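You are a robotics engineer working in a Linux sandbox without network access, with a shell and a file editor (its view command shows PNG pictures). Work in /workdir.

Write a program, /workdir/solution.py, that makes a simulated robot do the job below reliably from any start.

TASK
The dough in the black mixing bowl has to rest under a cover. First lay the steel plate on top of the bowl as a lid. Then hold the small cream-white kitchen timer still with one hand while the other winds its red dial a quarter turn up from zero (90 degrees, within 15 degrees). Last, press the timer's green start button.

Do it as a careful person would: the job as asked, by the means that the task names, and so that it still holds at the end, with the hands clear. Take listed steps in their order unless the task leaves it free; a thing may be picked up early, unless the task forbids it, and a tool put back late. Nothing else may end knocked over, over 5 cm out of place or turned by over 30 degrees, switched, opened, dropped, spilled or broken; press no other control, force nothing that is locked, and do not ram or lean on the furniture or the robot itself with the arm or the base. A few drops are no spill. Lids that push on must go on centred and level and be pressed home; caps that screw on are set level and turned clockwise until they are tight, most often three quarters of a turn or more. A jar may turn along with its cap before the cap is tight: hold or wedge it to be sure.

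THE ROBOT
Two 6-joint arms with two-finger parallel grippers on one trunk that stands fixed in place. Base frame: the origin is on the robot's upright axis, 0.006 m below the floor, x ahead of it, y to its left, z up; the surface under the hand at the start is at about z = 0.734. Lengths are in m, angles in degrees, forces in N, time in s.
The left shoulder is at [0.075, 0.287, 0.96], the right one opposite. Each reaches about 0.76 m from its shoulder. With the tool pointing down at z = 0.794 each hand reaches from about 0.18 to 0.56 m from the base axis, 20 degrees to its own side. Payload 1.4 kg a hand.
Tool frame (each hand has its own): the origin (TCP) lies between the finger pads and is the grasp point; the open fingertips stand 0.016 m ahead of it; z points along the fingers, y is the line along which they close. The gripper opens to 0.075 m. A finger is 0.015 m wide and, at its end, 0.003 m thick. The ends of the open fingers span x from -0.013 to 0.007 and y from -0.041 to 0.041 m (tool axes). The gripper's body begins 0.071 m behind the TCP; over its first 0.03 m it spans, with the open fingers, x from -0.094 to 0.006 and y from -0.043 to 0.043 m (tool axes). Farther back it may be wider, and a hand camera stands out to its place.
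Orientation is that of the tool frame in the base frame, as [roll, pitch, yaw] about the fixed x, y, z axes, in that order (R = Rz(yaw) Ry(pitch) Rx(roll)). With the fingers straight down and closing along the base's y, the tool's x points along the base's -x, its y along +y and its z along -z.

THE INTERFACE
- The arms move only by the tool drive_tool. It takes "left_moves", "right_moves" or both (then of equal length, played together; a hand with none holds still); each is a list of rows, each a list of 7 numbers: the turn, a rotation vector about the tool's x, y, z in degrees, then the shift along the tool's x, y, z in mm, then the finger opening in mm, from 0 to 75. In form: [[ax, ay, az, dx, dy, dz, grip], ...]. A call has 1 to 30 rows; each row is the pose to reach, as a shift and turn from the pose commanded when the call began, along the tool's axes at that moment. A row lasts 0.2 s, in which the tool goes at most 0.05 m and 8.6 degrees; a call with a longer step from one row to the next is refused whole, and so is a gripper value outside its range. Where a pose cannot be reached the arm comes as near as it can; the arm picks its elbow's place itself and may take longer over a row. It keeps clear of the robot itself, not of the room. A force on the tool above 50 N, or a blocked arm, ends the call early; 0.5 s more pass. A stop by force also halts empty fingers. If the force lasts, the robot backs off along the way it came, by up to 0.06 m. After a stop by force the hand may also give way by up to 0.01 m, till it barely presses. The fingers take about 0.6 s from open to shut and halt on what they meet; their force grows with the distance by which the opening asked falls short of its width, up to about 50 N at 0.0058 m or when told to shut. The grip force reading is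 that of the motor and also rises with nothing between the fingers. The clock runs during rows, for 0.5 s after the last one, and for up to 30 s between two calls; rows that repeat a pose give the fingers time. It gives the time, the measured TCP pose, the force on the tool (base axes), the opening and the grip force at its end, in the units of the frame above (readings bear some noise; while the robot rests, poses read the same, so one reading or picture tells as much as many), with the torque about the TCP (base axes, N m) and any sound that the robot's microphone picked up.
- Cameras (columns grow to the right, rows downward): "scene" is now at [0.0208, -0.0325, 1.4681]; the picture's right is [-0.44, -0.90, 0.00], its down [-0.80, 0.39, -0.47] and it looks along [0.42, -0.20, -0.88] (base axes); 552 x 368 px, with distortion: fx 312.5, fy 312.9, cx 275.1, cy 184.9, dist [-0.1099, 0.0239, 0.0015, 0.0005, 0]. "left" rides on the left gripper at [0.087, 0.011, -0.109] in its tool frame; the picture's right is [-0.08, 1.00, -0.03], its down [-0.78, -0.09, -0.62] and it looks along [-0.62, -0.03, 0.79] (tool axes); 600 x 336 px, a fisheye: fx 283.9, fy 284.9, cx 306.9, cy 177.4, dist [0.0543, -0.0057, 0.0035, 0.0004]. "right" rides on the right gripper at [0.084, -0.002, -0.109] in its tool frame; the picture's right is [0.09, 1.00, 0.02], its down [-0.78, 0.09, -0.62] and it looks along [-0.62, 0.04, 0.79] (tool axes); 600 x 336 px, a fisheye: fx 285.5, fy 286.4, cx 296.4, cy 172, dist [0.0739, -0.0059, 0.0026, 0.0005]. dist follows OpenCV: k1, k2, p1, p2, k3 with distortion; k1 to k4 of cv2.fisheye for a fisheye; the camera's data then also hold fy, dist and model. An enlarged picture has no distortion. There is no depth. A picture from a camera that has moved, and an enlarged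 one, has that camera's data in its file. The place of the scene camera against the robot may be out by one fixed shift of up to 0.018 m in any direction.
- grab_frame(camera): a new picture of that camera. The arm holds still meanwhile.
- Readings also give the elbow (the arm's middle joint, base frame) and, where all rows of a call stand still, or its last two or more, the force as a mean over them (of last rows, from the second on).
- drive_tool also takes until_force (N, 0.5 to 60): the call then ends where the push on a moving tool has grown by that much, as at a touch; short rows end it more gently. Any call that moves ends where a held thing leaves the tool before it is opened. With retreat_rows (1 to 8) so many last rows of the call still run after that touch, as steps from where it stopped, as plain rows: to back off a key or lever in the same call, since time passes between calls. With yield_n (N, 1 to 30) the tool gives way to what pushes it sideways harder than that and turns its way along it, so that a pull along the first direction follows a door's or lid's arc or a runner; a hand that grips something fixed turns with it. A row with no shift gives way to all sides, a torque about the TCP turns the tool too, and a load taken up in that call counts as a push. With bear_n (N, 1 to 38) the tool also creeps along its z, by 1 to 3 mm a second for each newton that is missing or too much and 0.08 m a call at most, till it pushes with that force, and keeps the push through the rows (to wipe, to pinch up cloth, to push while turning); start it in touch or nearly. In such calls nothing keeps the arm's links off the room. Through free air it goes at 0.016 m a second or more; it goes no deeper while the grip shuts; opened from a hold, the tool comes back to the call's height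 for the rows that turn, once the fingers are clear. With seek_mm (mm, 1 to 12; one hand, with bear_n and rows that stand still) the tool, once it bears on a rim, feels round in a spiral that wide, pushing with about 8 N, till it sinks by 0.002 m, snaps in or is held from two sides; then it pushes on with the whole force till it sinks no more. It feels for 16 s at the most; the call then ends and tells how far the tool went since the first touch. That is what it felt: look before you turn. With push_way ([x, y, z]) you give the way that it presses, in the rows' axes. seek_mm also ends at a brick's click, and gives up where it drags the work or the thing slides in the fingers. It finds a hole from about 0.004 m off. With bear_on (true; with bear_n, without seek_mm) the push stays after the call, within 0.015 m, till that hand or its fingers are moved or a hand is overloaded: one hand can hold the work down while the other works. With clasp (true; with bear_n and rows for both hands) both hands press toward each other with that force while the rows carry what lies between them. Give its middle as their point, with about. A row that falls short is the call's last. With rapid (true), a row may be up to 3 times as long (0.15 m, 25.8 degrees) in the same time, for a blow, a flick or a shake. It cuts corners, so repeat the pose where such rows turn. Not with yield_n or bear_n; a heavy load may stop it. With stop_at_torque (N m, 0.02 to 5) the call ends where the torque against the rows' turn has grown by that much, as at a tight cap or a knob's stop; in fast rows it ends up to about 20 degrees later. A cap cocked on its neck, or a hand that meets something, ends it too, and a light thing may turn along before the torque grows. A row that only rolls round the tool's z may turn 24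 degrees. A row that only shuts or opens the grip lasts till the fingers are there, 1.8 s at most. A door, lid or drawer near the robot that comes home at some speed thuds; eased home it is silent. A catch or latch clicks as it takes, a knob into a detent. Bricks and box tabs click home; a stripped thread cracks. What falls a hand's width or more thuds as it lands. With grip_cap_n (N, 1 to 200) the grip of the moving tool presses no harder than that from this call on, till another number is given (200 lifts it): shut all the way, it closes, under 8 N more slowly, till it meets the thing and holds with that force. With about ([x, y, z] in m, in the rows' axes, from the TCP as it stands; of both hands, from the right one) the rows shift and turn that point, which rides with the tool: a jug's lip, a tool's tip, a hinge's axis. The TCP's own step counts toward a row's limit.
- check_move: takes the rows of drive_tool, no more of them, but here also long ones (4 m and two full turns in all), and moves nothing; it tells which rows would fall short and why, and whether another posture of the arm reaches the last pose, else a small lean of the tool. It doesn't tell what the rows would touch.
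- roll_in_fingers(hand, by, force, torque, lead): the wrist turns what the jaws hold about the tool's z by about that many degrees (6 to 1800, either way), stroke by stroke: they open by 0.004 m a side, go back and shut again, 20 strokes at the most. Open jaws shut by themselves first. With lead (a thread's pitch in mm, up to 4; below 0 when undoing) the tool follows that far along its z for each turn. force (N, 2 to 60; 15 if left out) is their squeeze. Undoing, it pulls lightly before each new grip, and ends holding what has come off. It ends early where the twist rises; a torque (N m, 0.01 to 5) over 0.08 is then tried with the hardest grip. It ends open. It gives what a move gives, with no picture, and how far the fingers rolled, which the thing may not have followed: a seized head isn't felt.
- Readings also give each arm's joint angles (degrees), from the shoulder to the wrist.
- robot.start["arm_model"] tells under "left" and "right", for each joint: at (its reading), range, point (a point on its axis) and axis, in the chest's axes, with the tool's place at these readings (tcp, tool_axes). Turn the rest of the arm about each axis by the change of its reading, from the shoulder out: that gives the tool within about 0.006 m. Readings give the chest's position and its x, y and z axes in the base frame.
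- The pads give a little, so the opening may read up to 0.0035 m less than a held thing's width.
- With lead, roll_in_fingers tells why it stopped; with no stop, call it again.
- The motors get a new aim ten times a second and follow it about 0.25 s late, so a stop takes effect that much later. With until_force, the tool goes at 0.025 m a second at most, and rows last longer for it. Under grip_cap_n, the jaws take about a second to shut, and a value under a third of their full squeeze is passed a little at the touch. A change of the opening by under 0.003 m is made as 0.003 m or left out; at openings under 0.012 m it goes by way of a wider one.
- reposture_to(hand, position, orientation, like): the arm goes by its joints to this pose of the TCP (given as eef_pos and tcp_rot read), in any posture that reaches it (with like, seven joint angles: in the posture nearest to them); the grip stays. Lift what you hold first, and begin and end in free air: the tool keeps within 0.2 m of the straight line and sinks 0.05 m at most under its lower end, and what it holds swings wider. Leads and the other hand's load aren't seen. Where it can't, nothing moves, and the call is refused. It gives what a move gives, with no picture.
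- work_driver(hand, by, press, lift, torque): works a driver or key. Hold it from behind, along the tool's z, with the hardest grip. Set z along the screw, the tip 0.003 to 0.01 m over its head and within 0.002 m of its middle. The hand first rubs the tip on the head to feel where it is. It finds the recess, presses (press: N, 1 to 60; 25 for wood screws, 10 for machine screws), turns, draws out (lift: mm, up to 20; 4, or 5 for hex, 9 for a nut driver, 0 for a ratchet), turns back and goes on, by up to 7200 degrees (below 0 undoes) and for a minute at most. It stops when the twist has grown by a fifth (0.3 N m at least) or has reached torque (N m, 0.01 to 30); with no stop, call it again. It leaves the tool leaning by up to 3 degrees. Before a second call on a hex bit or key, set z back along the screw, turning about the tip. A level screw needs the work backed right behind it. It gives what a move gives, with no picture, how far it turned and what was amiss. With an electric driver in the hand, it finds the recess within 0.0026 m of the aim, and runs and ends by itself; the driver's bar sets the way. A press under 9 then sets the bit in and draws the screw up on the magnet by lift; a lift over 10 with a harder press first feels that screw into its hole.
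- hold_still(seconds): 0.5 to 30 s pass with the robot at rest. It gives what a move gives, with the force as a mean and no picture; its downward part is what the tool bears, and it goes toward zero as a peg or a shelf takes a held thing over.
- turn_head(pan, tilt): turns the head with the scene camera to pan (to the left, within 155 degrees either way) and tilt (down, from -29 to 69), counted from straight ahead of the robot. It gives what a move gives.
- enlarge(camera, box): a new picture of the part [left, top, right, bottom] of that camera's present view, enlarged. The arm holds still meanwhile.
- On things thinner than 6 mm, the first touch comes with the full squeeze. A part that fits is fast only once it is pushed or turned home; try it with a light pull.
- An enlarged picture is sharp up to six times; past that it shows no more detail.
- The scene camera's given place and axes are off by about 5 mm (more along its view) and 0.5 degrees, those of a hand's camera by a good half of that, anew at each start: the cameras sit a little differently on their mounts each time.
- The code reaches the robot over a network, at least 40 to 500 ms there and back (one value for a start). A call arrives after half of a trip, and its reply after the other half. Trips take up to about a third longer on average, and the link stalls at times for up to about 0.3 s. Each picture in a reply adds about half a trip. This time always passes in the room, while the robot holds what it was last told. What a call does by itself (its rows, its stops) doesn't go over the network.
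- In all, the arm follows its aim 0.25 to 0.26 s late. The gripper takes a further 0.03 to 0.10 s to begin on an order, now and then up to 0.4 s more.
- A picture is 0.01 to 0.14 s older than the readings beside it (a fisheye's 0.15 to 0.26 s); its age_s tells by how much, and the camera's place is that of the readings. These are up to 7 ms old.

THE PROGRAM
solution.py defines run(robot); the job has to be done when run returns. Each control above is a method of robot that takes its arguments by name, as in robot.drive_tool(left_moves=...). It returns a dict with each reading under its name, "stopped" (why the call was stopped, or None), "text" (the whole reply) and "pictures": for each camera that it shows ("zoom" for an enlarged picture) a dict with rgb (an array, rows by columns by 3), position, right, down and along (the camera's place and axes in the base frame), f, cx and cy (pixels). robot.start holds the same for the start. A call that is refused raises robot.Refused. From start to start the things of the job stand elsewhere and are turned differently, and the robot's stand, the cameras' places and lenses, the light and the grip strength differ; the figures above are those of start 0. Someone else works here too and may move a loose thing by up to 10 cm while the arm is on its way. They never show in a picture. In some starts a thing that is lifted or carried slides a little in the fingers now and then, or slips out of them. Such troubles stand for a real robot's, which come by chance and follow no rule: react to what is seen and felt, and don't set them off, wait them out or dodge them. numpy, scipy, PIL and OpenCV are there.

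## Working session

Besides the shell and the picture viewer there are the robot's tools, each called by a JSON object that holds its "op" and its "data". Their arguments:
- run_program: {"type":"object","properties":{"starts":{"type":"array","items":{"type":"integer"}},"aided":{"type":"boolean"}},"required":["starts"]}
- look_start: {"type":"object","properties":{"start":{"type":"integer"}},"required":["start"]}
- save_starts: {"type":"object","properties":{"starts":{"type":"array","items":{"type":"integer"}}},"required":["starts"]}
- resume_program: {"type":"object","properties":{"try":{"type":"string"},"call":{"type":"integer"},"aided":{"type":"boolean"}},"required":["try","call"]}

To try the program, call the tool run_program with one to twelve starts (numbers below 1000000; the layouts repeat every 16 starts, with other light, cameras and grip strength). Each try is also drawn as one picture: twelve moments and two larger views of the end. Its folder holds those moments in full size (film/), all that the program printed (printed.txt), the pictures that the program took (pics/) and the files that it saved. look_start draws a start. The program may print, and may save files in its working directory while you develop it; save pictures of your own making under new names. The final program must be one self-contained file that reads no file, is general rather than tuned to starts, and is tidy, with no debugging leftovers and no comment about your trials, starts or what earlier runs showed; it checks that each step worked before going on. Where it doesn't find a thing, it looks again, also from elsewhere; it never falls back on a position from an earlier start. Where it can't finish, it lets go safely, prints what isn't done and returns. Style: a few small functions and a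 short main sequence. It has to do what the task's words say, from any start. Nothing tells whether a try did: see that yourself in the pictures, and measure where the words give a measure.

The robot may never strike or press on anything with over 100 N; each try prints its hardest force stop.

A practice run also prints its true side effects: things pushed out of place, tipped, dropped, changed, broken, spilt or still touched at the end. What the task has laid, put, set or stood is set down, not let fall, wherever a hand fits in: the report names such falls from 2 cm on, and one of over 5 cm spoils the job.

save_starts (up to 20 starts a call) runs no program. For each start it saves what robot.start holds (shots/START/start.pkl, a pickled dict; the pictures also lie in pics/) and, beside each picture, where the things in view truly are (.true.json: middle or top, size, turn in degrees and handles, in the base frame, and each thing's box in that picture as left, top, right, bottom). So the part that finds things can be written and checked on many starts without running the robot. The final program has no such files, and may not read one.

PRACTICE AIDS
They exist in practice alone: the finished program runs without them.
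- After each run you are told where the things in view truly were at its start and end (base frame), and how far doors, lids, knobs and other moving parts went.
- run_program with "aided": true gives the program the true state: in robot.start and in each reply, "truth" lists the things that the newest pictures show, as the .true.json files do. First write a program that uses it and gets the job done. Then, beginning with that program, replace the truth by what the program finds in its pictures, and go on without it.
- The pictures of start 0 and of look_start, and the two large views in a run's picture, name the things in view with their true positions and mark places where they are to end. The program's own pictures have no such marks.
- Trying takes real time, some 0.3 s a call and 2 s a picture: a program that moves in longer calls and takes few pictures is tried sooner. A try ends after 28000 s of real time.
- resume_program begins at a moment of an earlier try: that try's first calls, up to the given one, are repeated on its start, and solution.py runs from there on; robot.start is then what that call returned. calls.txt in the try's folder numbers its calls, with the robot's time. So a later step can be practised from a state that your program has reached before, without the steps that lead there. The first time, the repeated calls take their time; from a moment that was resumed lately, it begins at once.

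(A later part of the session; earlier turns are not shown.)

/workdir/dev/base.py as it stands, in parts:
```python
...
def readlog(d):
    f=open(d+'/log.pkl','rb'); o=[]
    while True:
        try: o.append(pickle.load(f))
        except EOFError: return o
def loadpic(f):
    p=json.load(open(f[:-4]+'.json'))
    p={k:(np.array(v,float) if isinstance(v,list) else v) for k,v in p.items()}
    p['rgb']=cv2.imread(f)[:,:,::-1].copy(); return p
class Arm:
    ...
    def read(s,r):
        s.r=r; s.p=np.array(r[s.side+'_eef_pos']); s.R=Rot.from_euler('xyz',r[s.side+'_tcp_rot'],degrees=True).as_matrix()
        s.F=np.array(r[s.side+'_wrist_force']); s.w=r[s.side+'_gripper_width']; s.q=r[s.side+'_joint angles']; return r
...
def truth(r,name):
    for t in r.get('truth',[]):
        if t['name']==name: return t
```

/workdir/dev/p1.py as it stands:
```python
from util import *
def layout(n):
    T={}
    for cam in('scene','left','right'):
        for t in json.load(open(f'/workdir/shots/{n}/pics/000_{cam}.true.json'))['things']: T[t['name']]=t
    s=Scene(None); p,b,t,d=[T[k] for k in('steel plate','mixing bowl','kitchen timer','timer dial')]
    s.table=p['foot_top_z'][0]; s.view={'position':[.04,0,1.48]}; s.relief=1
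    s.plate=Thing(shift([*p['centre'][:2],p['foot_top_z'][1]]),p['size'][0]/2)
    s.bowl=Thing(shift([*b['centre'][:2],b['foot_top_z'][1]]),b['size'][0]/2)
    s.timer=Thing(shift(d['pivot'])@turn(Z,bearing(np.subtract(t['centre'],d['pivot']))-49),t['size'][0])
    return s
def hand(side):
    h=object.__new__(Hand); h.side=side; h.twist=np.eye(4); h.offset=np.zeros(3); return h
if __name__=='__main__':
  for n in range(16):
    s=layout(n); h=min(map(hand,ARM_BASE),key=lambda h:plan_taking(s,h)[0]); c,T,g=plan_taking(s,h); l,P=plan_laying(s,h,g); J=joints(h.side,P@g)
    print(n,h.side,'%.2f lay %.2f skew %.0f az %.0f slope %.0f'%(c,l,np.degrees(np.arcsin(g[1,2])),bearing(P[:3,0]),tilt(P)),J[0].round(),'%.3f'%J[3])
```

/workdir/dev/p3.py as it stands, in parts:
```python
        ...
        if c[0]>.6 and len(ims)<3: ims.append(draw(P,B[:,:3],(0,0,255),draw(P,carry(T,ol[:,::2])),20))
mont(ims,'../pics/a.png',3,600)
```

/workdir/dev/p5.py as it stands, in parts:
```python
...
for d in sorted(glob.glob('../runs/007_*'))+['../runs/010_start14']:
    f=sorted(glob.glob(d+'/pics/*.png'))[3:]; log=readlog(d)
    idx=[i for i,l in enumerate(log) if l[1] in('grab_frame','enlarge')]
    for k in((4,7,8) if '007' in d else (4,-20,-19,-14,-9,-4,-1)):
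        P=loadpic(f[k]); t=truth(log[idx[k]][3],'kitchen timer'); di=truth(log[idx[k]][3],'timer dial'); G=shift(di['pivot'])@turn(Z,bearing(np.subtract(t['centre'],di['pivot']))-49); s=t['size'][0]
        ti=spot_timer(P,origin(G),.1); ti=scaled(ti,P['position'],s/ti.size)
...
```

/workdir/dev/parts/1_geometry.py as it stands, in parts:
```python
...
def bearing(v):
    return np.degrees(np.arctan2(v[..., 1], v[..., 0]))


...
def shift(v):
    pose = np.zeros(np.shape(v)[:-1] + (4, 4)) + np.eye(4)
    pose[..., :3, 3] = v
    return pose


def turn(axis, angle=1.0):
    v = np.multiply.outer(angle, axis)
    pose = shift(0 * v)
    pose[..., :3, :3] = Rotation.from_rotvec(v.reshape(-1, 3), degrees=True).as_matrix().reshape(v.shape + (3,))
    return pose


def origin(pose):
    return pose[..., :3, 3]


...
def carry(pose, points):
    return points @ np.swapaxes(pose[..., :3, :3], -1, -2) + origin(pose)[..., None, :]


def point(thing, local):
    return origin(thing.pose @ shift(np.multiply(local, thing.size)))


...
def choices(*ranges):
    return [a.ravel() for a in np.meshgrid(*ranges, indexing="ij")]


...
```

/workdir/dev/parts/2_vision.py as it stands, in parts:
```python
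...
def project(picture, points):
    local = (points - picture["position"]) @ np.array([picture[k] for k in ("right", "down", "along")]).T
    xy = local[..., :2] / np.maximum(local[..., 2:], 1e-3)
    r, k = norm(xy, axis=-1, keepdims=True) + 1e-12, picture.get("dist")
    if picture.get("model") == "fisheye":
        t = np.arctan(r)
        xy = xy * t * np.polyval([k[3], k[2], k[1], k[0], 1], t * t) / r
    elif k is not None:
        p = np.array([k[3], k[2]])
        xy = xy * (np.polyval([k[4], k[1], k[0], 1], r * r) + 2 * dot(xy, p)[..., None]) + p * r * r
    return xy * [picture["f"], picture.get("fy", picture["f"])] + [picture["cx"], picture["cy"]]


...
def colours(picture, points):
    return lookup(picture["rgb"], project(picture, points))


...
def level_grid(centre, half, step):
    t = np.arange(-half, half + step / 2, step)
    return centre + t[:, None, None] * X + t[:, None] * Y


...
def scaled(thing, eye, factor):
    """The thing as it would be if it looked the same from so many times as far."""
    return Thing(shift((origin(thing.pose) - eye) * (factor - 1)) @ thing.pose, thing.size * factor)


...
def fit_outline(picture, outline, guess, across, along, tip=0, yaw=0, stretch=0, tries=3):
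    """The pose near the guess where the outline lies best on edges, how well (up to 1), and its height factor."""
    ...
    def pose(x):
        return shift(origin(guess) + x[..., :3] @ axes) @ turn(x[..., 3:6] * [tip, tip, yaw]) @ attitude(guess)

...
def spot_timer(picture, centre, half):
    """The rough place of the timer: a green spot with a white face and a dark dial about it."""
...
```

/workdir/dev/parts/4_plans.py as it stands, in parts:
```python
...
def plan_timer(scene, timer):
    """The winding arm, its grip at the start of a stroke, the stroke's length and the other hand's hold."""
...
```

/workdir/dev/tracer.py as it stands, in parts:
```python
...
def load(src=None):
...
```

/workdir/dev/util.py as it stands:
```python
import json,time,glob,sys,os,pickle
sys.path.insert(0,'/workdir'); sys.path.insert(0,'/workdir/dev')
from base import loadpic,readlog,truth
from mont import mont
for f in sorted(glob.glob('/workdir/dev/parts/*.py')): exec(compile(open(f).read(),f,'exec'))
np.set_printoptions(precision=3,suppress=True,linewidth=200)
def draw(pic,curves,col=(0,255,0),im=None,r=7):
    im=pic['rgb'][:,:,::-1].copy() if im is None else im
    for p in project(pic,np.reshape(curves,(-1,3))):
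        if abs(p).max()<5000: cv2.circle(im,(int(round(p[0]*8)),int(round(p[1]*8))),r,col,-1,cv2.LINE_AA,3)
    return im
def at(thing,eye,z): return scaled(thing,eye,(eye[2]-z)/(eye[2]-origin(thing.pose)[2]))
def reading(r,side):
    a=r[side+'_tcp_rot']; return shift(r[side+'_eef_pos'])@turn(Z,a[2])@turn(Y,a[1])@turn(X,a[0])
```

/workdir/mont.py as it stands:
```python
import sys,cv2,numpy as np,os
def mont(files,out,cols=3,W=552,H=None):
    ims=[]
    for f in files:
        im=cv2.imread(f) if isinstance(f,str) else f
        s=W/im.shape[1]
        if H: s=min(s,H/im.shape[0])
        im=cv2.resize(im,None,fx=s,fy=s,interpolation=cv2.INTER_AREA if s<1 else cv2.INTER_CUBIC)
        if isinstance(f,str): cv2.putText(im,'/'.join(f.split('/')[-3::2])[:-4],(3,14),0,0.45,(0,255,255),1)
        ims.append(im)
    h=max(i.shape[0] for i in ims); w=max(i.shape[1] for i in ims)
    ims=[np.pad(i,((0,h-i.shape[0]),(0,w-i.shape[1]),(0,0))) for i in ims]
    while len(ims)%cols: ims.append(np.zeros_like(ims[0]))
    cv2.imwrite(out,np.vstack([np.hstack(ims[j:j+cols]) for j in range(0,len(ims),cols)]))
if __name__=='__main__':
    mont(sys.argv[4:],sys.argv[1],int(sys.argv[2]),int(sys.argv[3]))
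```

View /workdir/pics/a.png

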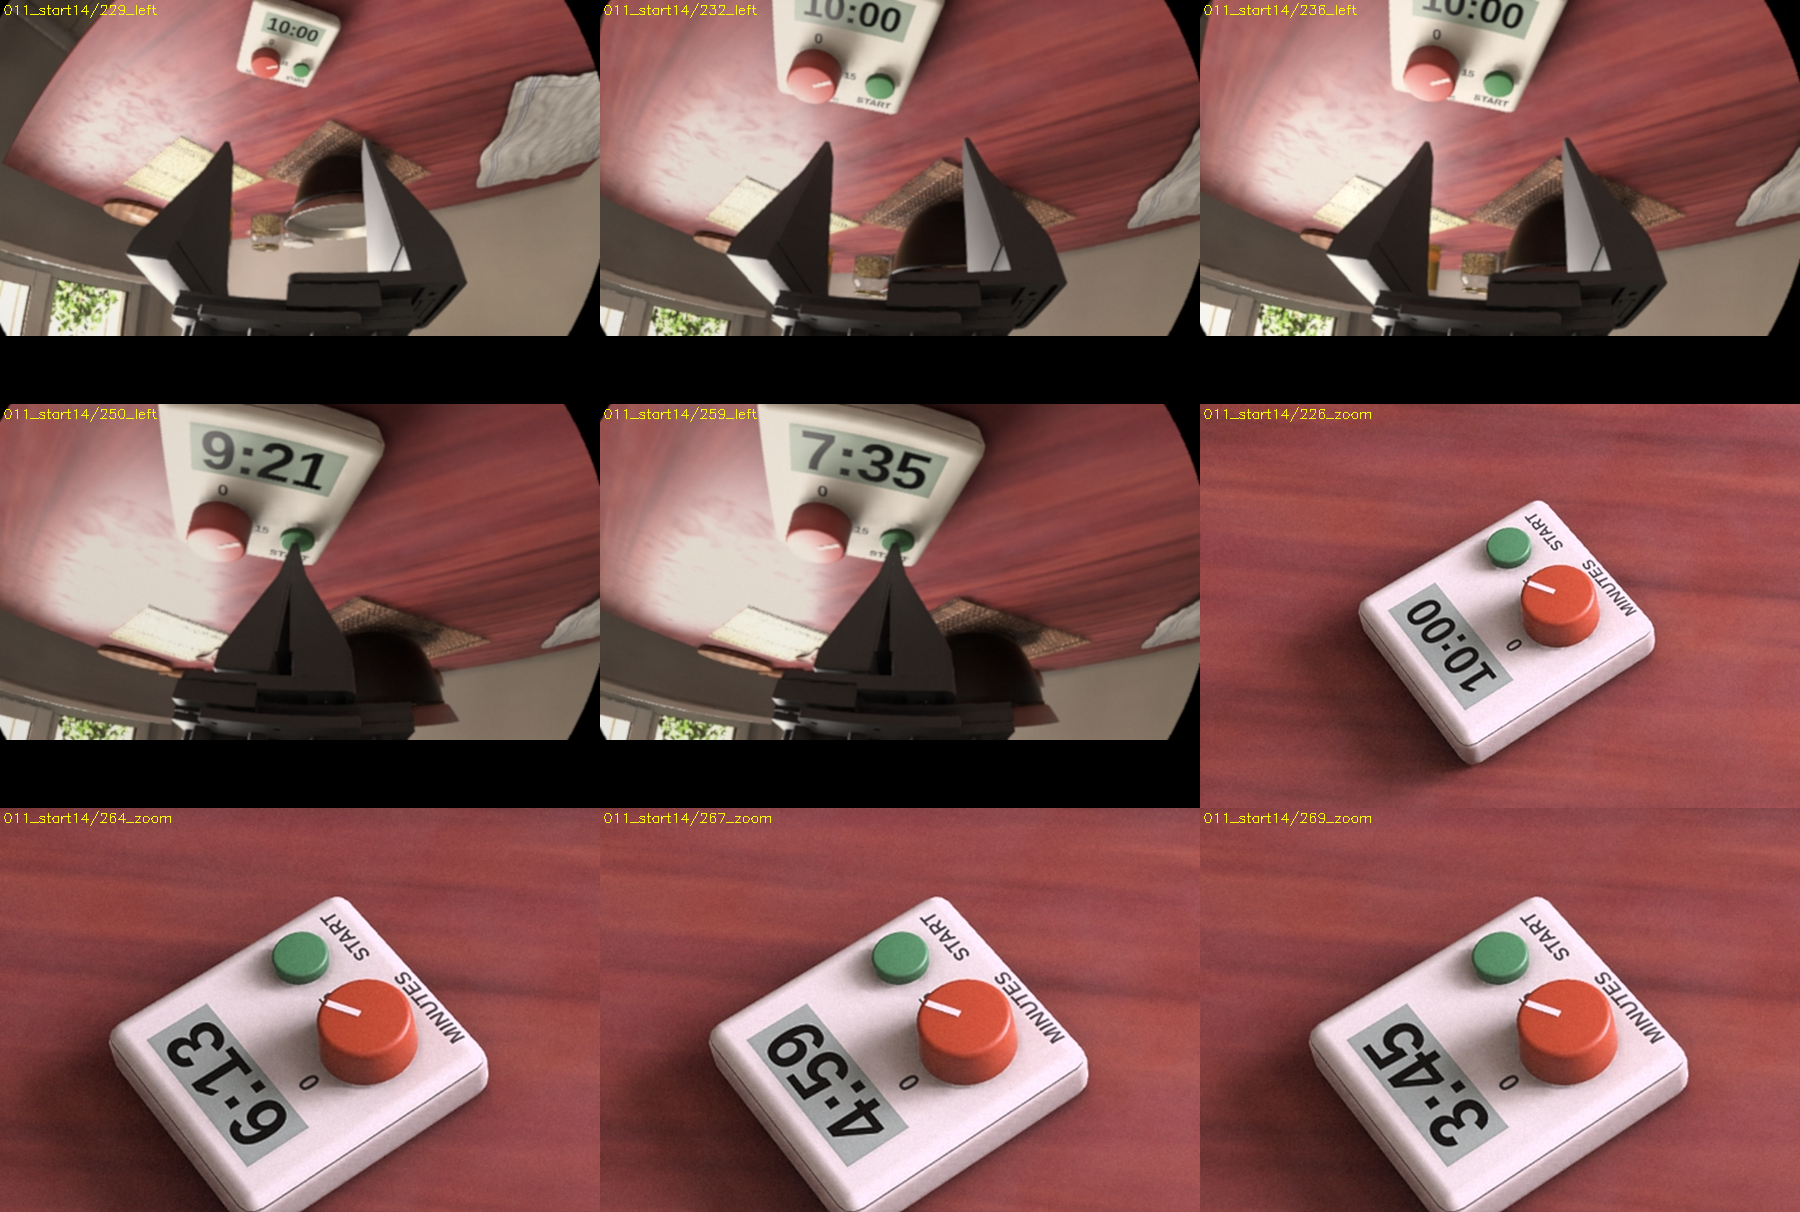

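```bash
cd /workdir
ls runs/007_start9/pics runs/007_start10/pics | head -60; ls shots; python mont.py pics/a.png 2 828 shots/9/pics/000_scene.png shots/10/pics/000_scene.png $(ls runs/007_start9/pics/*scene.png | head -1) $(ls runs/007_start10/pics/*scene.png | head -1)
```

```text
runs/007_start10/pics:
000_left.json
000_left.png
000_right.json
000_right.png
000_scene.json
000_scene.png
005_scene.json
005_scene.png
007_scene.json
007_scene.png
008_zoom.json
008_zoom.png
009_zoom.json
009_zoom.png
010_zoom.json
010_zoom.png
012_left.json
012_left.png
015_left.json
015_left.png
020_left.json
020_left.png
022_left.json
022_left.png
023_zoom.json
023_zoom.png

runs/007_start9/pics:
000_left.json
000_left.png
000_right.json
000_right.png
000_scene.json
000_scene.png
005_scene.json
005_scene.png
007_scene.json
007_scene.png
008_zoom.json
008_zoom.png
009_zoom.json
009_zoom.png
010_zoom.json
010_zoom.png
012_left.json
012_left.png
015_left.json
015_left.png
020_left.json
020_left.png
022_left.json
022_left.png
023_zoom.json
023_zoom.png
0
1
10
11
12
13
14
15
16
17
19
2
25
26
3
30
35
4
41
42
46
5
6
7
8
9
```

View /workdir/pics/a.png

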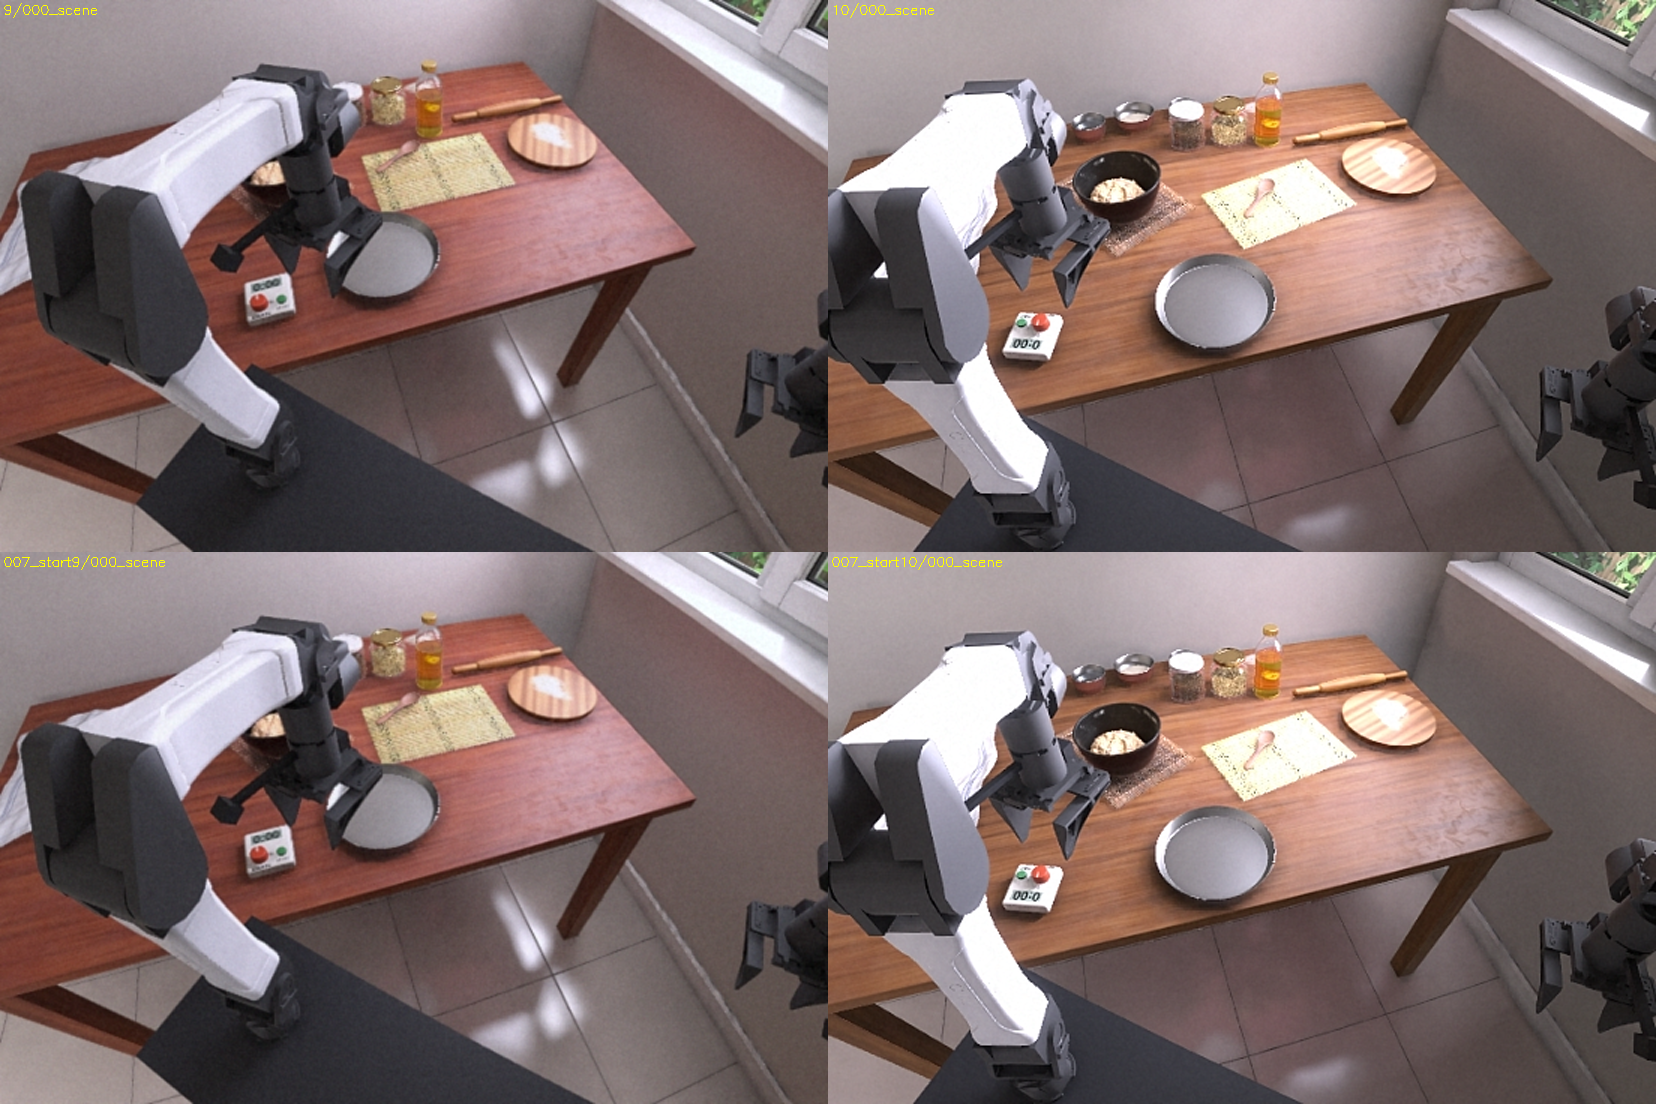

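```bash
cd /workdir/dev && cat > p7.py <<'E'
from p1 import *
for n in range(16):
    s=layout(n); t0=time.time(); r=plan_timer(s,s.timer)
    print(n,'timer',origin(s.timer.pose),'yaw %.0f'%bearing(s.timer.pose[:3,0]),'plate',origin(s.plate.pose)[:2],'bowl',origin(s.bowl.pose)[:2],'cost %.2f'%r[0],r[1],r[4],'dist',[round(norm(origin(s.timer.pose)-ARM_BASE[k]),3) for k in ARM_BASE],'%.1fs'%(time.time()-t0))
for n in 9,10:
    s=layout(n)
    for d in [0,0],[0,-.04],[-.03,-.03],[-.04,0],[.03,-.03],[-.03,.03]:
        c=origin(s.plate.pose)+[*d,0]; sh=(c-point(s.timer,CASE))*(1-Z); t=Thing(shift(sh)@s.timer.pose,s.timer.size)
        r=plan_timer(s,t); print(n,d,'%.2f'%r[0],r[1],r[4],round(norm(origin(t.pose)-ARM_BASE['right']),3))
E
python p7.py
```

```text
0 timer [0.529 0.02  0.757] yaw -12 plate [ 0.43  -0.235] bowl [ 0.69  -0.082] cost 0.74 right 45 dist [np.float64(0.583), np.float64(0.603)] 0.1s
1 timer [0.505 0.128 0.751] yaw -6 plate [ 0.358 -0.128] bowl [ 0.69  -0.018] cost 0.88 right 45 dist [np.float64(0.521), np.float64(0.652)] 0.1s
2 timer [0.447 0.027 0.796] yaw 65 plate [ 0.366 -0.223] bowl [0.652 0.068] cost 0.36 right 90 dist [np.float64(0.501), np.float64(0.533)] 0.1s
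3 timer [0.42  0.126 0.837] yaw 65 plate [ 0.4   -0.149] bowl [0.746 0.045] cost 0.40 right 90 dist [np.float64(0.418), np.float64(0.571)] 0.1s
4 timer [0.461 0.141 0.729] yaw 9 plate [ 0.467 -0.085] bowl [0.69  0.111] cost 0.65 right 45 dist [np.float64(0.489), np.float64(0.639)] 0.1s
5 timer [0.368 0.058 0.754] yaw -164 plate [ 0.395 -0.244] bowl [ 0.676 -0.08 ] cost 0.25 left 90 dist [np.float64(0.443), np.float64(0.515)] 0.1s
6 timer [0.473 0.182 0.811] yaw -81 plate [ 0.456 -0.049] bowl [0.688 0.102] cost 0.77 left 45 dist [np.float64(0.455), np.float64(0.652)] 0.1s
7 timer [0.462 0.157 0.737] yaw 90 plate [ 0.383 -0.102] bowl [ 0.694 -0.011] cost 0.64 left 45 dist [np.float64(0.481), np.float64(0.648)] 0.1s
8 timer [0.418 0.196 0.799] yaw 95 plate [ 0.409 -0.154] bowl [0.697 0.027] cost 0.59 left 45 dist [np.float64(0.406), np.float64(0.633)] 0.1s
9 timer [0.272 0.533 0.808] yaw -42 plate [0.494 0.4  ] bowl [0.559 0.72 ] cost 671.82 left 90 dist [np.float64(0.35), np.float64(0.873)] 0.1s
10 timer [0.325 0.54  0.81 ] yaw 110 plate [0.515 0.282] bowl [0.677 0.593] cost 75.30 left 90 dist [np.float64(0.388), np.float64(0.893)] 0.1s
11 timer [0.391 0.148 0.747] yaw 38 plate [ 0.422 -0.125] bowl [0.705 0.008] cost 0.47 right 90 dist [np.float64(0.422), np.float64(0.596)] 0.1s
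12 timer [ 0.453 -0.058  0.772] yaw 131 plate [ 0.435 -0.256] bowl [ 0.703 -0.048] cost 0.46 right 90 dist [np.float64(0.564), np.float64(0.498)] 0.1s
13 timer [0.377 0.17  0.745] yaw 113 plate [ 0.4   -0.172] bowl [0.667 0.028] cost 0.45 left 90 dist [np.float64(0.404), np.float64(0.606)] 0.1s
14 timer [0.491 0.098 0.828] yaw 48 plate [ 0.428 -0.187] bowl [0.789 0.064] cost 0.54 right 45 dist [np.float64(0.494), np.float64(0.601)] 0.1s
15 timer [0.422 0.041 0.724] yaw -128 plate [ 0.397 -0.173] bowl [ 0.691 -0.07 ] cost 0.28 left 90 dist [np.float64(0.504), np.float64(0.55)] 0.1s
9 [0, 0] 94.69 left 45 0.823
9 [0, -0.04] 17.49 left 45 0.789
9 [-0.03, -0.03] 10.87 left 45 0.782
9 [-0.04, 0] 28.40 left 45 0.803
9 [0.03, -0.03] 62.34 left 45 0.813
9 [-0.03, 0.03] 147.54 left 90 0.834
10 [0, 0] 0.84 left 45 0.761
10 [0, -0.04] 0.74 left 45 0.731
10 [-0.03, -0.03] 0.67 left 45 0.72
10 [-0.04, 0] 0.70 left 45 0.736
10 [0.03, -0.03] 0.92 left 45 0.758
10 [-0.03, 0.03] 0.83 left 45 0.766
```

```bash
cd /workdir && cut -c1-150 runs/010_start14/trace.txt | sed -n 1,135p
```

```text
0    __init__ l [ 251.6  104.  1030. ] F [ 0.1  0.1 -0.2] w 75.0  
0 fit 8 q 0.55 k 1.00 d [-4.6 -1.3  1.7] [-0.  0. -0.] tilt 179.7
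0    __init__ r [ 274.8 -445.3 1026.9] F [0.6 0.3 0.1] w 75.0  
0 fit 8 q 0.62 k 1.00 d [-1.9  0.7 -2.9] [ 0. -0. -0.] tilt 179.2
1    swing l [  59.7  523.4 1019.3] F [0.7 5.9 2.9] w 75.0  
2    swing r [  58.9 -522.7 1019.2] F [ 0.1 -0.9  0.1] w 75.0  
6 fit 26 q 0.76 k 1.00 d [-47.   23.5  99.9] [0. 0. 0.] tilt 0.0
7 fit 5 q 0.82 k 1.00 d [ 20.4  -4.9 -17.5] [ 0.  0. -0.] tilt 0.0
7 wall [31.8 36.7 47.7 55.2]
8 fit 15 q 0.66 k 0.96 d [ 24.4   6.8 -37.1] [ 0.   0.  -4.4] tilt 0.0
8 dial 6
8 survey plate [ 471.6 -210.1  766.7] 126.9 bowl [871.1  66.1 849.9] 104.7 timer [542.9 104.2 763. ] 99.6 wound 6 tilt 0.0
8 take left 5.87 [-36.9  61.4  81.9  11.8 -39.4 -81.7] lean 46
8 take right 37.55 [-19.   41.5 125.4  16.3  45.4  41. ] lean 46
8 take left 5.87 [-36.9  61.4  81.9  11.8 -39.4 -81.7] lean 46
9    swing l [352.  -68.8 980.9] F [-1.   1.5 -0.9] w 75.0  
10 fit 26 q 0.75 k 1.00 d [-32.9  14.7  25. ] [ 0.5  4.2 -0. ] tilt 4.2
10 rescale 0.912 table 0.806 plate 0.232 timer 0.0909
10 learn left [-10.3  -9.3   7.6] [-0.5 -4.2  0. ]
10 take left 2.38 [-37.   48.7  89.5  19.1 -40.6 -78.3] lean 46
11    take_plate l [355.9 -56.2 909.4] F [-4.5  1.4  1.2] w 75.0  
12 fit 24 q 0.63 k 1.00 d [3.3 0.9 0.4] [-0.5  0.7  0. ] tilt 0.8
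12 rescale 0.999 table 0.806 plate 0.231 timer 0.0908
12 learn left [-15.9 -11.7   9.6] [-0.  -4.9 -0. ]
12 take left 2.66 [-37.   48.6  89.6  19.1 -40.6 -78.3] lean 46
13    reach l [357.2 -77.2 860. ] F [-3.3  2.2  2.2] w 50.1  
14    reach l [361.2 -80.7 861.3] F [-4.5  3.   1.7] w 50.1  
15 fit 24 q 0.60 k 1.00 d [-3.7 -3.   1.3] [ 0.4 -0.3 -0. ] tilt 0.5
15 rescale 0.997 table 0.808 plate 0.231 timer 0.0905
15 learn left [-12.5  -7.8   8.5] [-0.4 -4.6 -0. ]
16    reach l [362.5 -85.9 853.9] F [-3.   1.8  1.7] w 26.0  
17    reach l [365.1 -86.6 851. ] F [-4.6  2.9  0.7] w 26.0  
18    touch l [364.9 -92.7 845.8] F [-2.3  1.4  2.7] w 26.0  
19    touch l [363.1 -92.7 841.3] F [ 1.7 -0.2  0.8] w 26.0  
20    touch l [361.8 -94.3 840.2] F [-2.3  2.8  1.2] w 26.0  
21    touch l [363.2 -96.1 840. ] F [-3.1  3.4  4.9] w 26.0  
22    touch l [363.4 -97.1 840.8] F [-0.2  2.5  4.2] w 26.0  
23    touch l [363.5 -97.5 840.6] F [-4.6  4.5  6.1] w 26.0  
23 touched [2.2 2.5 5. ]
24    fingers l [ 362.6 -103.1  837.8] F [-2.5  0.9  1.5] w 5.9  
25    fingers l [ 362.6 -103.1  837.8] F [-2.3  0.7  2.6] w 5.9  
26    reach l [351.2 -94.3 854.6] F [ 0.9  0.2 -6.5] w 5.6  
27    reach l [ 360.8 -100.2  881.4] F [-0.4 -0.2 -6.1] w 5.6  
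28    reach l [ 366.2 -102.9  890.1] F [-1.1  0.5 -3.4] w 5.6  
29 fit 22 q 0.74 k 1.00 d [12.9  4.2 -1.9] [-1.3 -0.4  0. ] tilt 1.6
29 plate-seat [-346.9 -245.4  -46.7] tilt 1.6
30    reach l [361.9 -97.8 984.5] F [-2.7 -0.1 -5.4] w 5.6  
31    reach l [ 366.4 -102.5 1000.1] F [-5.9  2.5 -3.7] w 5.6  
32    reach l [ 367.4 -104.4  988. ] F [0.6 0.3 0.1] w 5.6  
32 lay 2.40 az 12 slope 5
33    reach l [663.9  20.  975.2] F [-9.4  2.2 -2.2] w 5.6  
34    reach l [666.   25.7 965.2] F [15.5 -5.1 -1.1] w 5.6  
35    reach l [665.3  29.5 974.3] F [ 0.8 -0.6 -2.9] w 5.6  
36 fit 14 q 0.69 k 1.00 d [-14.4  -2.7  -1.1] [ 0.6  1.7 -0. ] tilt 3.1
36 plate-seat [-33.1  -5.4  43. ] tilt 3.1
36 learn left [-25.6 -11.6  15.4] [ 0.2 -2.9 -0. ]
37 wall [25.8 37.9 45.7 57.6]
37 lay 2.85 az 12 slope 8
38    reach l [679.5  31.2 978.3] F [-5.3  0.2 -2.7] w 5.6 {'left hand out of reach, approached as far as the arm can': 'row 2 (row 2: the arm is stre
39    reach l [681.6  31.  954.5] F [-5.8  1.4 -1.3] w 5.6  
40    touch l [683.4  31.9 951.6] F [-0.7 -0.2 -1. ] w 5.6  
41    touch l [689.   33.7 947.2] F [14.3 -4.  -2.2] w 5.6  
42    touch l [682.5  34.8 947.7] F [-13.3   2.3  -2.7] w 5.6  
43    touch l [682.1  34.7 947.8] F [-4.6  0.9 -2.1] w 5.6  
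44    touch l [683.7  33.3 949.3] F [-8.8  2.9 -1.1] w 5.6  
45    touch l [684.8  32.4 948.5] F [ 2.3  0.6 -0.6] w 5.6  
45 touched [ 3.   0.3 11.3]
46 fit 16 q 0.68 k 1.00 d [-11.4  -1.7   4.4] [-1.1 -0.1  0. ] tilt 8.8
46 plate-seat [13.   0.4 14.6] tilt 8.8
46 learn left [-14.7 -10.2   1.7] [-0.9 -3.   0. ]
47    seat_plate l [687.9  32.5 943. ] F [-3.1  2.2 -1.9] w 5.6 {'left hand out of reach, approached as far as the arm can': 'row 2 (row 2: the arm is
47 lay 2.46 az 12 slope 5
48    reach l [678.7  31.4 948.3] F [-5.1  1.7 -2.2] w 5.6  
49    reach l [679.4  31.1 959.4] F [ 4.2 -0.2 -2.8] w 5.6  
50    reach l [679.3  30.8 958.3] F [ 0.9  0.5 -3. ] w 5.6 {'left hand out of reach, approached as far as the arm can': 'row 1 (row 1: the arm is stre
51    touch l [680.6  27.6 956.4] F [-3.3  0.4 -1.1] w 5.6  
52    touch l [683.4  32.  957.8] F [-4.7  0.5 -0.9] w 5.6  
53    touch l [683.1  36.1 946.4] F [ 5.8 -2.4 -3.6] w 5.6  
54    touch l [683.4  34.2 946.8] F [ 2.4 -0.5 -1.6] w 5.6  
55    touch l [684.9  30.7 943.4] F [12.3 -3.6 -1.6] w 5.6  
56    touch l [680.8  32.5 944.1] F [-5.   1.3 -2. ] w 5.6  
57    touch l [680.8  31.8 943.4] F [-2.6  1.2 -2.6] w 5.6  
58    touch l [684.2  31.4 943.2] F [-10.6   3.6  -2.8] w 5.6  
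59    touch l [686.1  30.4 941.4] F [ 5.6 -0.7  0.7] w 5.6  
60    touch l [683.1  32.1 942.8] F [-5.1  2.3 -2.1] w 5.6  
60 touched [ 1.  -0.   4.6]
61 fit 14 q 0.70 k 1.00 d [ 0.1 -4.1  3.4] [ 1.1 -0.5  0. ] tilt 6.1
61 plate-seat [10.  -3.1 10.2] tilt 6.1
61 learn left [ -5.8 -15.3  -1.7] [ 0.2 -3.4 -0. ]
62    seat_plate l [684.   30.2 946.3] F [-6.3  2.6 -0.4] w 5.6 {'left hand out of reach, approached as far as the arm can': 'row 2 (row 2: the arm is
62 lay 2.01 az 12 slope 2
63    reach l [679.5  30.4 946.5] F [-3.6  0.2 -2.6] w 5.6  
64    reach l [681.   31.1 948.9] F [-2.4 -0.8 -2.4] w 5.6  
65    reach l [682.4  32.5 954.7] F [-1.2 -0.2 -4.2] w 5.6 {'left hand out of reach, approached as far as the arm can': 'row 1 (row 1: the arm is stre
66    touch l [683.1  33.2 957.4] F [ 3.  -1.3 -3.8] w 5.6  
67    touch l [682.8  35.1 955.7] F [ 1.6 -0.4 -2.9] w 5.6  
68    touch l [683.2  34.2 942.7] F [ 6.4 -1.1 -3.4] w 5.6  
69    touch l [681.5  31.2 940.7] F [ 9.9 -1.8 -2.3] w 5.6  
70    touch l [681.7  30.7 939. ] F [10.  -1.5 -1.6] w 5.6  
71    touch l [682.5  32.1 938.4] F [ 9.4 -1.6 -2.4] w 5.6  
72    touch l [682.5  31.2 939.3] F [-6.6  1.3 -4.5] w 5.6  
73    touch l [682.7  32.1 944.9] F [ 1.7  0.4 -2.9] w 5.6  
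74    touch l [683.   32.3 945.2] F [ 8.7 -1.5 -1.3] w 5.6  
74 touched [0.6 0.  5.8]
75 fit 14 q 0.71 k 1.00 d [ 6.2 -1.1 -4.4] [1.4 0.4 0. ] tilt 2.7
75 plate-seat [ 8.3 -0.8  4.5] tilt 2.7
75 learn left [  2.6 -18.7  -3.7] [ 1.6 -3.  -0.1]
76    fingers l [700.1  28.5 962.7] F [-6.5  2.3 -0.2] w 20.4  
77    let_go l [668.1  55.6 995.5] F [13.5 -2.8  2.1] w 20.4  
78    swing l [  61.2  522.3 1019.2] F [ 1.2  2.  -0.8] w 20.4  
80 fit 26 q 0.72 k 1.00 d [ 8.3  2.2 -8.1] [ 0.  -0.4 -0. ] tilt 0.4
81 fit 15 q 0.66 k 0.97 d [ 18.3   4.4 -25.4] [ 0.   0.  -0.3] tilt 0.0
81 dial 6
81 survey plate [810.1  60.7 930.6] 115.3 bowl [795.5  60.2 908.3] 95.1 timer [497.5  95.1 829.6] 90.3 wound 6 tilt 0.4
82 wall [29.8 38.1 44.9 57.1]
82 plan 0.56 right 45 az 68 lean 40 az -57 lean 35 [ -3.7  34.4 100.5  22.5 -27.5 -42. ]
83    swing l [ 406.   186.8 1001.1] F [-0.9  0.7  0.4] w 20.4  
84    fingers l [ 405.6  186.4 1000.9] F [-0.1  0.1 -0.3] w 75.0  
85 fit 15 q 0.54 k 1.00 d [-12.8  -0.3  -5.9] [-2.4  4.4  2.7] tilt 5.0
85 fit 15 q 0.54 k 1.00 d [ 3.  -0.5 -0.2] [-2.6  3.8 -1.6] tilt 4.6
85 dial 2
85 learn left [-2.4 -8.2  6.1] [ 2.4 -4.4 -2.7]
86    swing r [ 450.9  -17.9 1000.5] F [-4.3 -2.4 -1.8] w 75.0  
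87    fingers r [ 450.5  -17.3 1000.6] F [-4.4 -1.8 -0.6] w 75.0  
88 fit 15 q 0.45 k 1.00 d [-4.5  3.7 13.8] [ 3.3 -2.5  3.2] tilt 4.2
88 fit 15 q 0.47 k 1.00 d [ 11.8  42.4 -27.3] [ 1.2 -3.4 -5. ] tilt 3.6
88 dial 8
88 learn right [  8.3 -11.9   3.4] [-1.   3.4 -3.3]
89    reach l [474.9 178.9 885.8] F [-6.9 -0.9  0.9] w 75.0  
90    reach l [481.5 181.  887.5] F [-3.8 -1.5  0.8] w 75.0  
91 fit 15 q 0.53 k 1.00 d [0.6 1.2 0.3] [0. 0. 0.] tilt 0.0
91 fit 15 q 0.53 k 1.00 d [-3.2  1.   3.5] [-0.1  0.1 -0.5] tilt 0.1
91 dial 0
91 learn left [-3.1 -9.3  5.8] [ 2.4 -4.4 -2.7]
92    fingers l [481.2 179.7 887.4] F [-1.4 -0.5  0.2] w 0.0  
```

```bash
cd /workdir && python - <<'E'
import json,glob
for s in sorted(map(int,[p.split('/')[1] for p in glob.glob('shots/*')])):
    for cam in('scene','left','right'):
        T={t['name']:t for t in json.load(open(f'shots/{s}/pics/000_{cam}.true.json'))['things']}
        if 'timer dial' in T: print(s,T['timer dial'].get('now'),end='; '); d=T['timer dial']; break
print(d)
E
cat dev/base.py | sed -n 1,200p | grep -n "class Log" -A28
```

```text
0 0.0; 1 0.0; 2 0.0; 3 0.0; 4 0.0; 5 0.0; 6 0.0; 7 0.0; 8 0.0; 9 0.0; 10 0.0; 11 0.0; 12 0.0; 13 0.0; 14 0.0; 15 0.0; 16 0.0; 17 0.0; 19 0.0; 25 0.0; 26 0.0; 30 0.0; 35 0.0; 41 0.0; 42 0.0; 46 0.0; {'name': 'timer dial', 'centre': [0.491, 0.098, 0.836], 'handles': [[0.491, 0.098, 0.837]], 'moves': 'turns', 'axis': [0.0, 0.0, -1.0], 'pivot': [0.491, 0.098, 0.828], 'now': 0.0, 'shut_open': [0.0, 180.0], 'box': [144, 196, 159, 210]}
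26:class Log:
27-    def __init__(s,robot):
28-        s.r=robot; s.start=robot.start; s.Refused=robot.Refused; s.n=0
29-        s.f=open('log.pkl','wb'); s.put('start',{},robot.start)
30-    def put(s,name,kw,r):
31-        pickle.dump((s.n,name,kw,{k:v for k,v in r.items() if k!='pictures'}),s.f); s.f.flush()
32-    def __getattr__(s,name):
33-        def call(**kw):
34-            s.n+=1
35-            r=getattr(s.r,name)(**kw); s.put(name,kw,r); return r
36-        return call
37-def readlog(d):
38-    f=open(d+'/log.pkl','rb'); o=[]
39-    while True:
40-        try: o.append(pickle.load(f))
41-        except EOFError: return o
42-def loadpic(f):
43-    p=json.load(open(f[:-4]+'.json'))
44-    p={k:(np.array(v,float) if isinstance(v,list) else v) for k,v in p.items()}
45-    p['rgb']=cv2.imread(f)[:,:,::-1].copy(); return p
46-class Arm:
47-    def __init__(s,robot,side):
48-        s.robot=robot; s.side=side; s.grip=75; s.read(robot.start)
49-    def read(s,r):
50-        s.r=r; s.p=np.array(r[s.side+'_eef_pos']); s.R=Rot.from_euler('xyz',r[s.side+'_tcp_rot'],degrees=True).as_matrix()
51-        s.F=np.array(r[s.side+'_wrist_force']); s.w=r[s.side+'_gripper_width']; s.q=r[s.side+'_joint angles']; return r
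52-    def rows(s,p,R,v,w):
53-        d=s.R.T@(p-s.p)*1000; a=Rot.from_matrix(s.R.T@R).as_rotvec(degrees=True)
54-        n=int(min(30,max(1,np.ceil(max(np.linalg.norm(d)/v,np.linalg.norm(a)/w)))))
```

```bash
cd /workdir/dev && cat > t9.py <<'E'
# collect (picture, fitted timer, relief, true dial angle)
from util import *
out=[]
for d in sorted(glob.glob('/workdir/runs/0*')):
    if not os.path.exists(d+'/log.pkl') or int(d.split('/')[-1][:3])<7: continue
    L=readlog(d); pics=sorted(f for f in glob.glob(d+'/pics/*.png') if '/000_' not in f)
    calls=[e for e in L if e[1] in('grab_frame','enlarge')]
    for e in calls:
        t=truth(e[3],'kitchen timer'); dl=truth(e[3],'timer dial')
        if not t or not dl: continue
        import re
        m=re.findall(r'pics/\d+_\w+\.png',e[3]['text'])
        if not m: print(e[3]['text'][:600]); raise SystemExit
        f=d+'/'+m[0]; p=loadpic(f)
        g=Thing(shift(dl['pivot'])@turn(Z,bearing(np.subtract(t['centre'],dl['pivot']))-49),t['size'][0])
        rel=(dl['pivot'][2]-t['foot_top_z'][0])/g.size/TIMER_HEIGHT
        if 'scene' in f: continue
        if 'zoom' in f: pose,q,_=fit_outline(p,TIMER_OUTLINE*g.size*[1,1,rel],g.pose,.03,.05,0,15)
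        else:
            sp=spot_timer(p,point(g,BUTTON),.16)
            fits=[fit_outline(p,TIMER_OUTLINE*g.size*[1,1,rel],scaled(x,p['position'],g.size/x.size).pose,.012,.18*norm(origin(g.pose)-p['position']),10,15) for x in(g,sp) if x]
            pose,q,_=max(fits,key=lambda f:f[1])
        if q>.43: out.append((f,pose,g.size,rel,dl['now'],q))
pickle.dump(out,open('dials.pkl','wb')); print(len(out))
E
time python t9.py
```

```text
taken
real	0m0.683s
user	0m0.776s
sys	0m0.083s
```

```bash
cd /workdir/dev && python - <<'E'
import re
s=open('t9.py').read()
s=s.replace("""    for e in calls:
""","""    if len(calls)!=len(pics): print(d,len(calls),len(pics)); pics=pics[-len(calls):]
    for e,f in zip(calls,pics):
""").replace("""        import re
        m=re.findall(r'pics/\\d+_\\w+\\.png',e[3]['text'])
        if not m: print(e[3]['text'][:600]); raise SystemExit
        f=d+'/'+m[0]; p=loadpic(f)""","        p=loadpic(f)")
open('t9.py','w').write(s)
E
time python t9.py
```

```text
/workdir/runs/011_start14 11 12
79
real	1m52.247s
user	1m53.871s
sys	0m3.806s
```

```bash
cd /workdir/dev && cat > t10.py <<'E'
from util import *
D=pickle.load(open('dials.pkl','rb')); P=[loadpic(d[0]) for d in D]
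def new(picture,timer,relief,sl=.03,y0=.05,y1=.16,fl=.035,pen=3):
    angle,aside=choices(np.arange(-40,220),np.linspace(-sl,sl,9))
    stripes=np.linspace([y0],[y1],12)*Y+np.array([[[-fl]],[[0]],[[fl]]])*X+.185*relief*Z
    poses=timer.pose@turn(Z,-angle)@shift(np.outer(aside,X)*timer.size)
    left,mid,right=colours(picture,carry(poses,stripes.reshape(-1,3)*timer.size)).min(-1).reshape(-1,3,12).transpose(1,0,2)
    return angle[((mid-np.maximum(left,right)).mean(1)*(1-pen*abs(aside))).argmax()]
def ev(name,f):
    e=np.array([f(p,Thing(d[1],d[2]),d[3])-d[4] for p,d in zip(P,D)]); z=np.array(['zoom' in d[0] for d in D])
    print(name,'zoom',np.sort(e[z]).round().astype(int),'\n   hand',np.sort(e[~z]).round().astype(int)); return e
ev('old',dial_angle)
e=ev('new',new)
ev('pen0',lambda *a:new(*a,pen=0))
ev('sl0',lambda *a:new(*a,sl=1e-4))
ims=[]
for p,d,x in zip(P,D,e):
    g=carry(d[1],level_grid(.185*d[3]*Z,.25,.005).reshape(-1,3)*d[2]).reshape(101,101,3)
    im=colours(p,g)[:,:,::-1].astype(np.uint8).copy(); cv2.putText(im,'%d'%x,(2,12),0,.45,(255,0,0),1); im[50,50]=(0,255,0); ims.append(im)
mont(ims,'../pics/a.png',14,101)
E
python t10.py
```

```text
old zoom [-6 -4 -4 -2 -2 -2 -2 -2  0  0  0  0  0  0  0  0  0  0  0  0  0  0  0  2  2  2  2  2  2  2  4  4  4  4  4  8] 
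   hand [ -6  -6  -4  -4  -2  -2  -2  -2  -2  -2  -2  -2  -2  -2   0   0   0   0   0   0   0   0   0   0   1   2   2   2   2   2   2   3   4   4   4  75 152 162 164 170 192 196 202]
new zoom [-7 -5 -3 -3 -3 -3 -2 -2 -2 -2 -2 -2 -2 -2 -2 -2 -2 -1 -1 -1 -1 -1  0  0  0  0  0  0  2  3  4  4  4  5  7  8] 
   hand [-7 -3 -3 -3 -2 -2 -2 -2 -2 -2 -1 -1 -1 -1 -1  0  0  0  0  0  0  0  0  0  0  0  1  1  1  1  2  2  2  2  3  3  4  4  4  4  4  5 89]
pen0 zoom [-10  -9  -5  -3  -3  -3  -2  -2  -2  -2  -2  -2  -2  -2  -1  -1  -1   0   0   0   0   0   0   1   1   1   2   2   2   3   4   6   7   7   8   9] 
   hand [-7 -4 -3 -3 -3 -2 -2 -1 -1 -1 -1  0  0  0  0  0  0  0  0  0  0  1  1  2  2  2  2  2  2  2  2  3  3  3  3  4  4  4  4  4  5  5 89]
sl0 zoom [-8 -7 -5 -3 -3 -3 -3 -3 -2 -2 -2 -2 -2 -2 -2 -2 -2 -2 -2 -1 -1 -1 -1  0  0  0  2  3  3  3  4  4  4  5  7  8] 
   hand [-7 -6 -3 -3 -3 -3 -2 -2 -2 -2 -1 -1 -1 -1 -1 -1 -1  0  0  0  0  0  0  0  0  0  0  0  0  0  1  1  1  2  2  2  2  3  3  4  4  5 66]
```

View /workdir/pics/a.png

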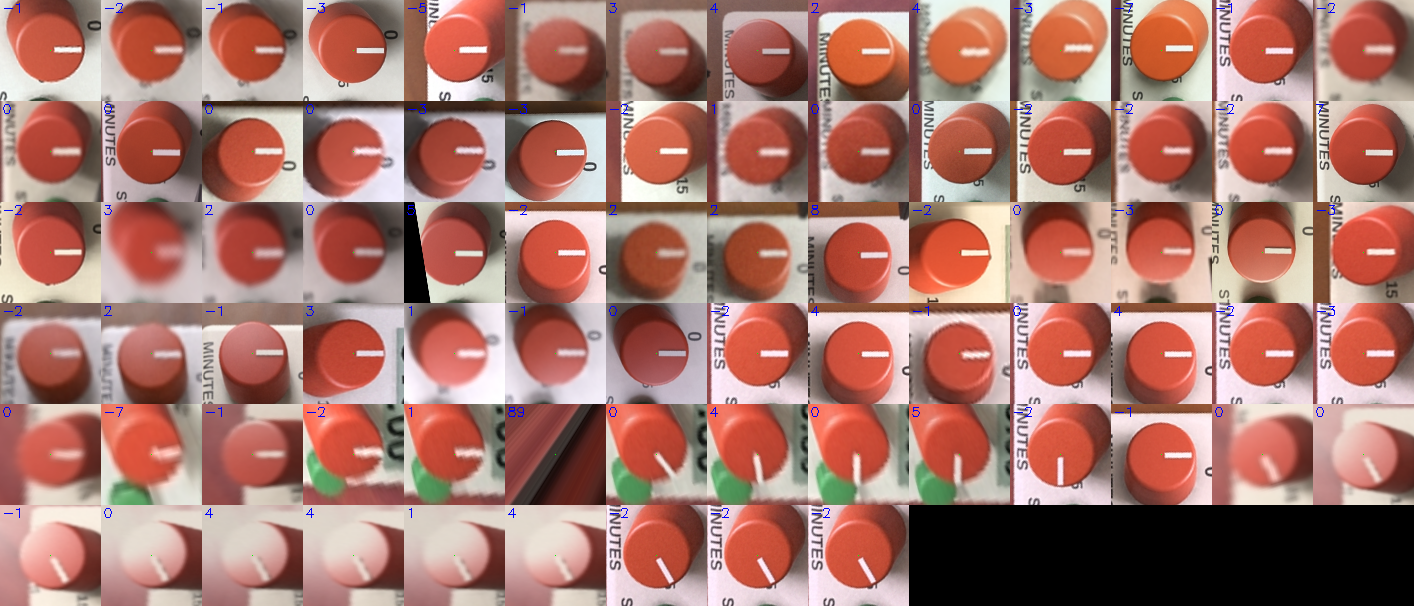

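```bash
cd /workdir/dev && cat > t10.py <<'E'
from util import *
D=pickle.load(open('dials.pkl','rb')); P=[loadpic(d[0]) for d in D]
def new(picture,timer,relief,sl=.025,y0=.03,y1=.135,pen=0):
    angle,aside=choices(np.arange(-40,220),np.linspace(-sl,sl,15))
    across,along=choices(np.linspace(-.03,.03,8),np.linspace(y0,y1,8))
    poses=timer.pose@turn(Z,-angle)@shift(np.outer(aside,X)*timer.size)
    patch=np.c_[across,along,.185*relief+0*along]*timer.size
    return angle[(colours(picture,carry(poses,patch)).min(-1)@np.sign(.017-abs(across))*(1-pen*abs(aside))).argmax()]
def ev(name,f):
    e=np.array([f(p,Thing(d[1],d[2]),d[3])-d[4] for p,d in zip(P,D)]); z=np.array(['zoom' in d[0] for d in D])
    print(name,'zoom',np.sort(e[z]).round().astype(int),'\n   hand',np.sort(e[~z]).round().astype(int)); return e
e=ev('new',new)
ev('pen1',lambda *a:new(*a,pen=1))
for p,d,x in zip(P,D,e):
    if abs(x)>20: print(d[0],d[5]); cv2.imwrite('../pics/a.png',draw(p,carry(d[1],TIMER_OUTLINE.reshape(-1,3)*d[2])))
print(np.sort([d[5] for d in D if 'zoom' not in d[0]]).round(2))
E
time python t10.py
```

```text
new zoom [-2 -2 -1 -1 -1 -1 -1 -1 -1 -1  0  0  0  0  0  0  0  0  0  0  0  0  0  1  1  1  1  1  1  1  1  1  1  1  1  2] 
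   hand [-6 -2 -2 -2 -2 -1 -1 -1 -1 -1 -1 -1 -1 -1 -1 -1  0  0  0  0  0  0  0  0  0  0  0  0  0  0  0  0  1  1  1  1  1  1  2  2  2  2 73]
pen1 zoom [-2 -1 -1 -1 -1 -1 -1 -1 -1 -1  0  0  0  0  0  0  0  0  0  0  0  0  0  0  1  1  1  1  1  1  1  1  1  1  1  2] 
   hand [-6 -2 -2 -2 -1 -1 -1 -1 -1 -1 -1 -1 -1 -1 -1 -1  0  0  0  0  0  0  0  0  0  0  0  0  0  0  0  0  1  1  1  1  1  1  1  2  2  2 73]
/workdir/runs/010_start14/pics/151_right.png 0.44977863459125683
[0.45 0.46 0.47 0.47 0.47 0.48 0.48 0.48 0.48 0.48 0.49 0.5  0.5  0.5  0.5  0.5  0.53 0.54 0.55 0.57 0.57 0.58 0.58 0.59 0.6  0.6  0.6  0.6  0.61 0.61 0.63 0.63 0.65 0.65 0.65 0.66 0.66 0.66 0.66
 0.66 0.66 0.69 0.7 ]
real	0m6.786s
user	0m5.880s
sys	0m1.069s
```

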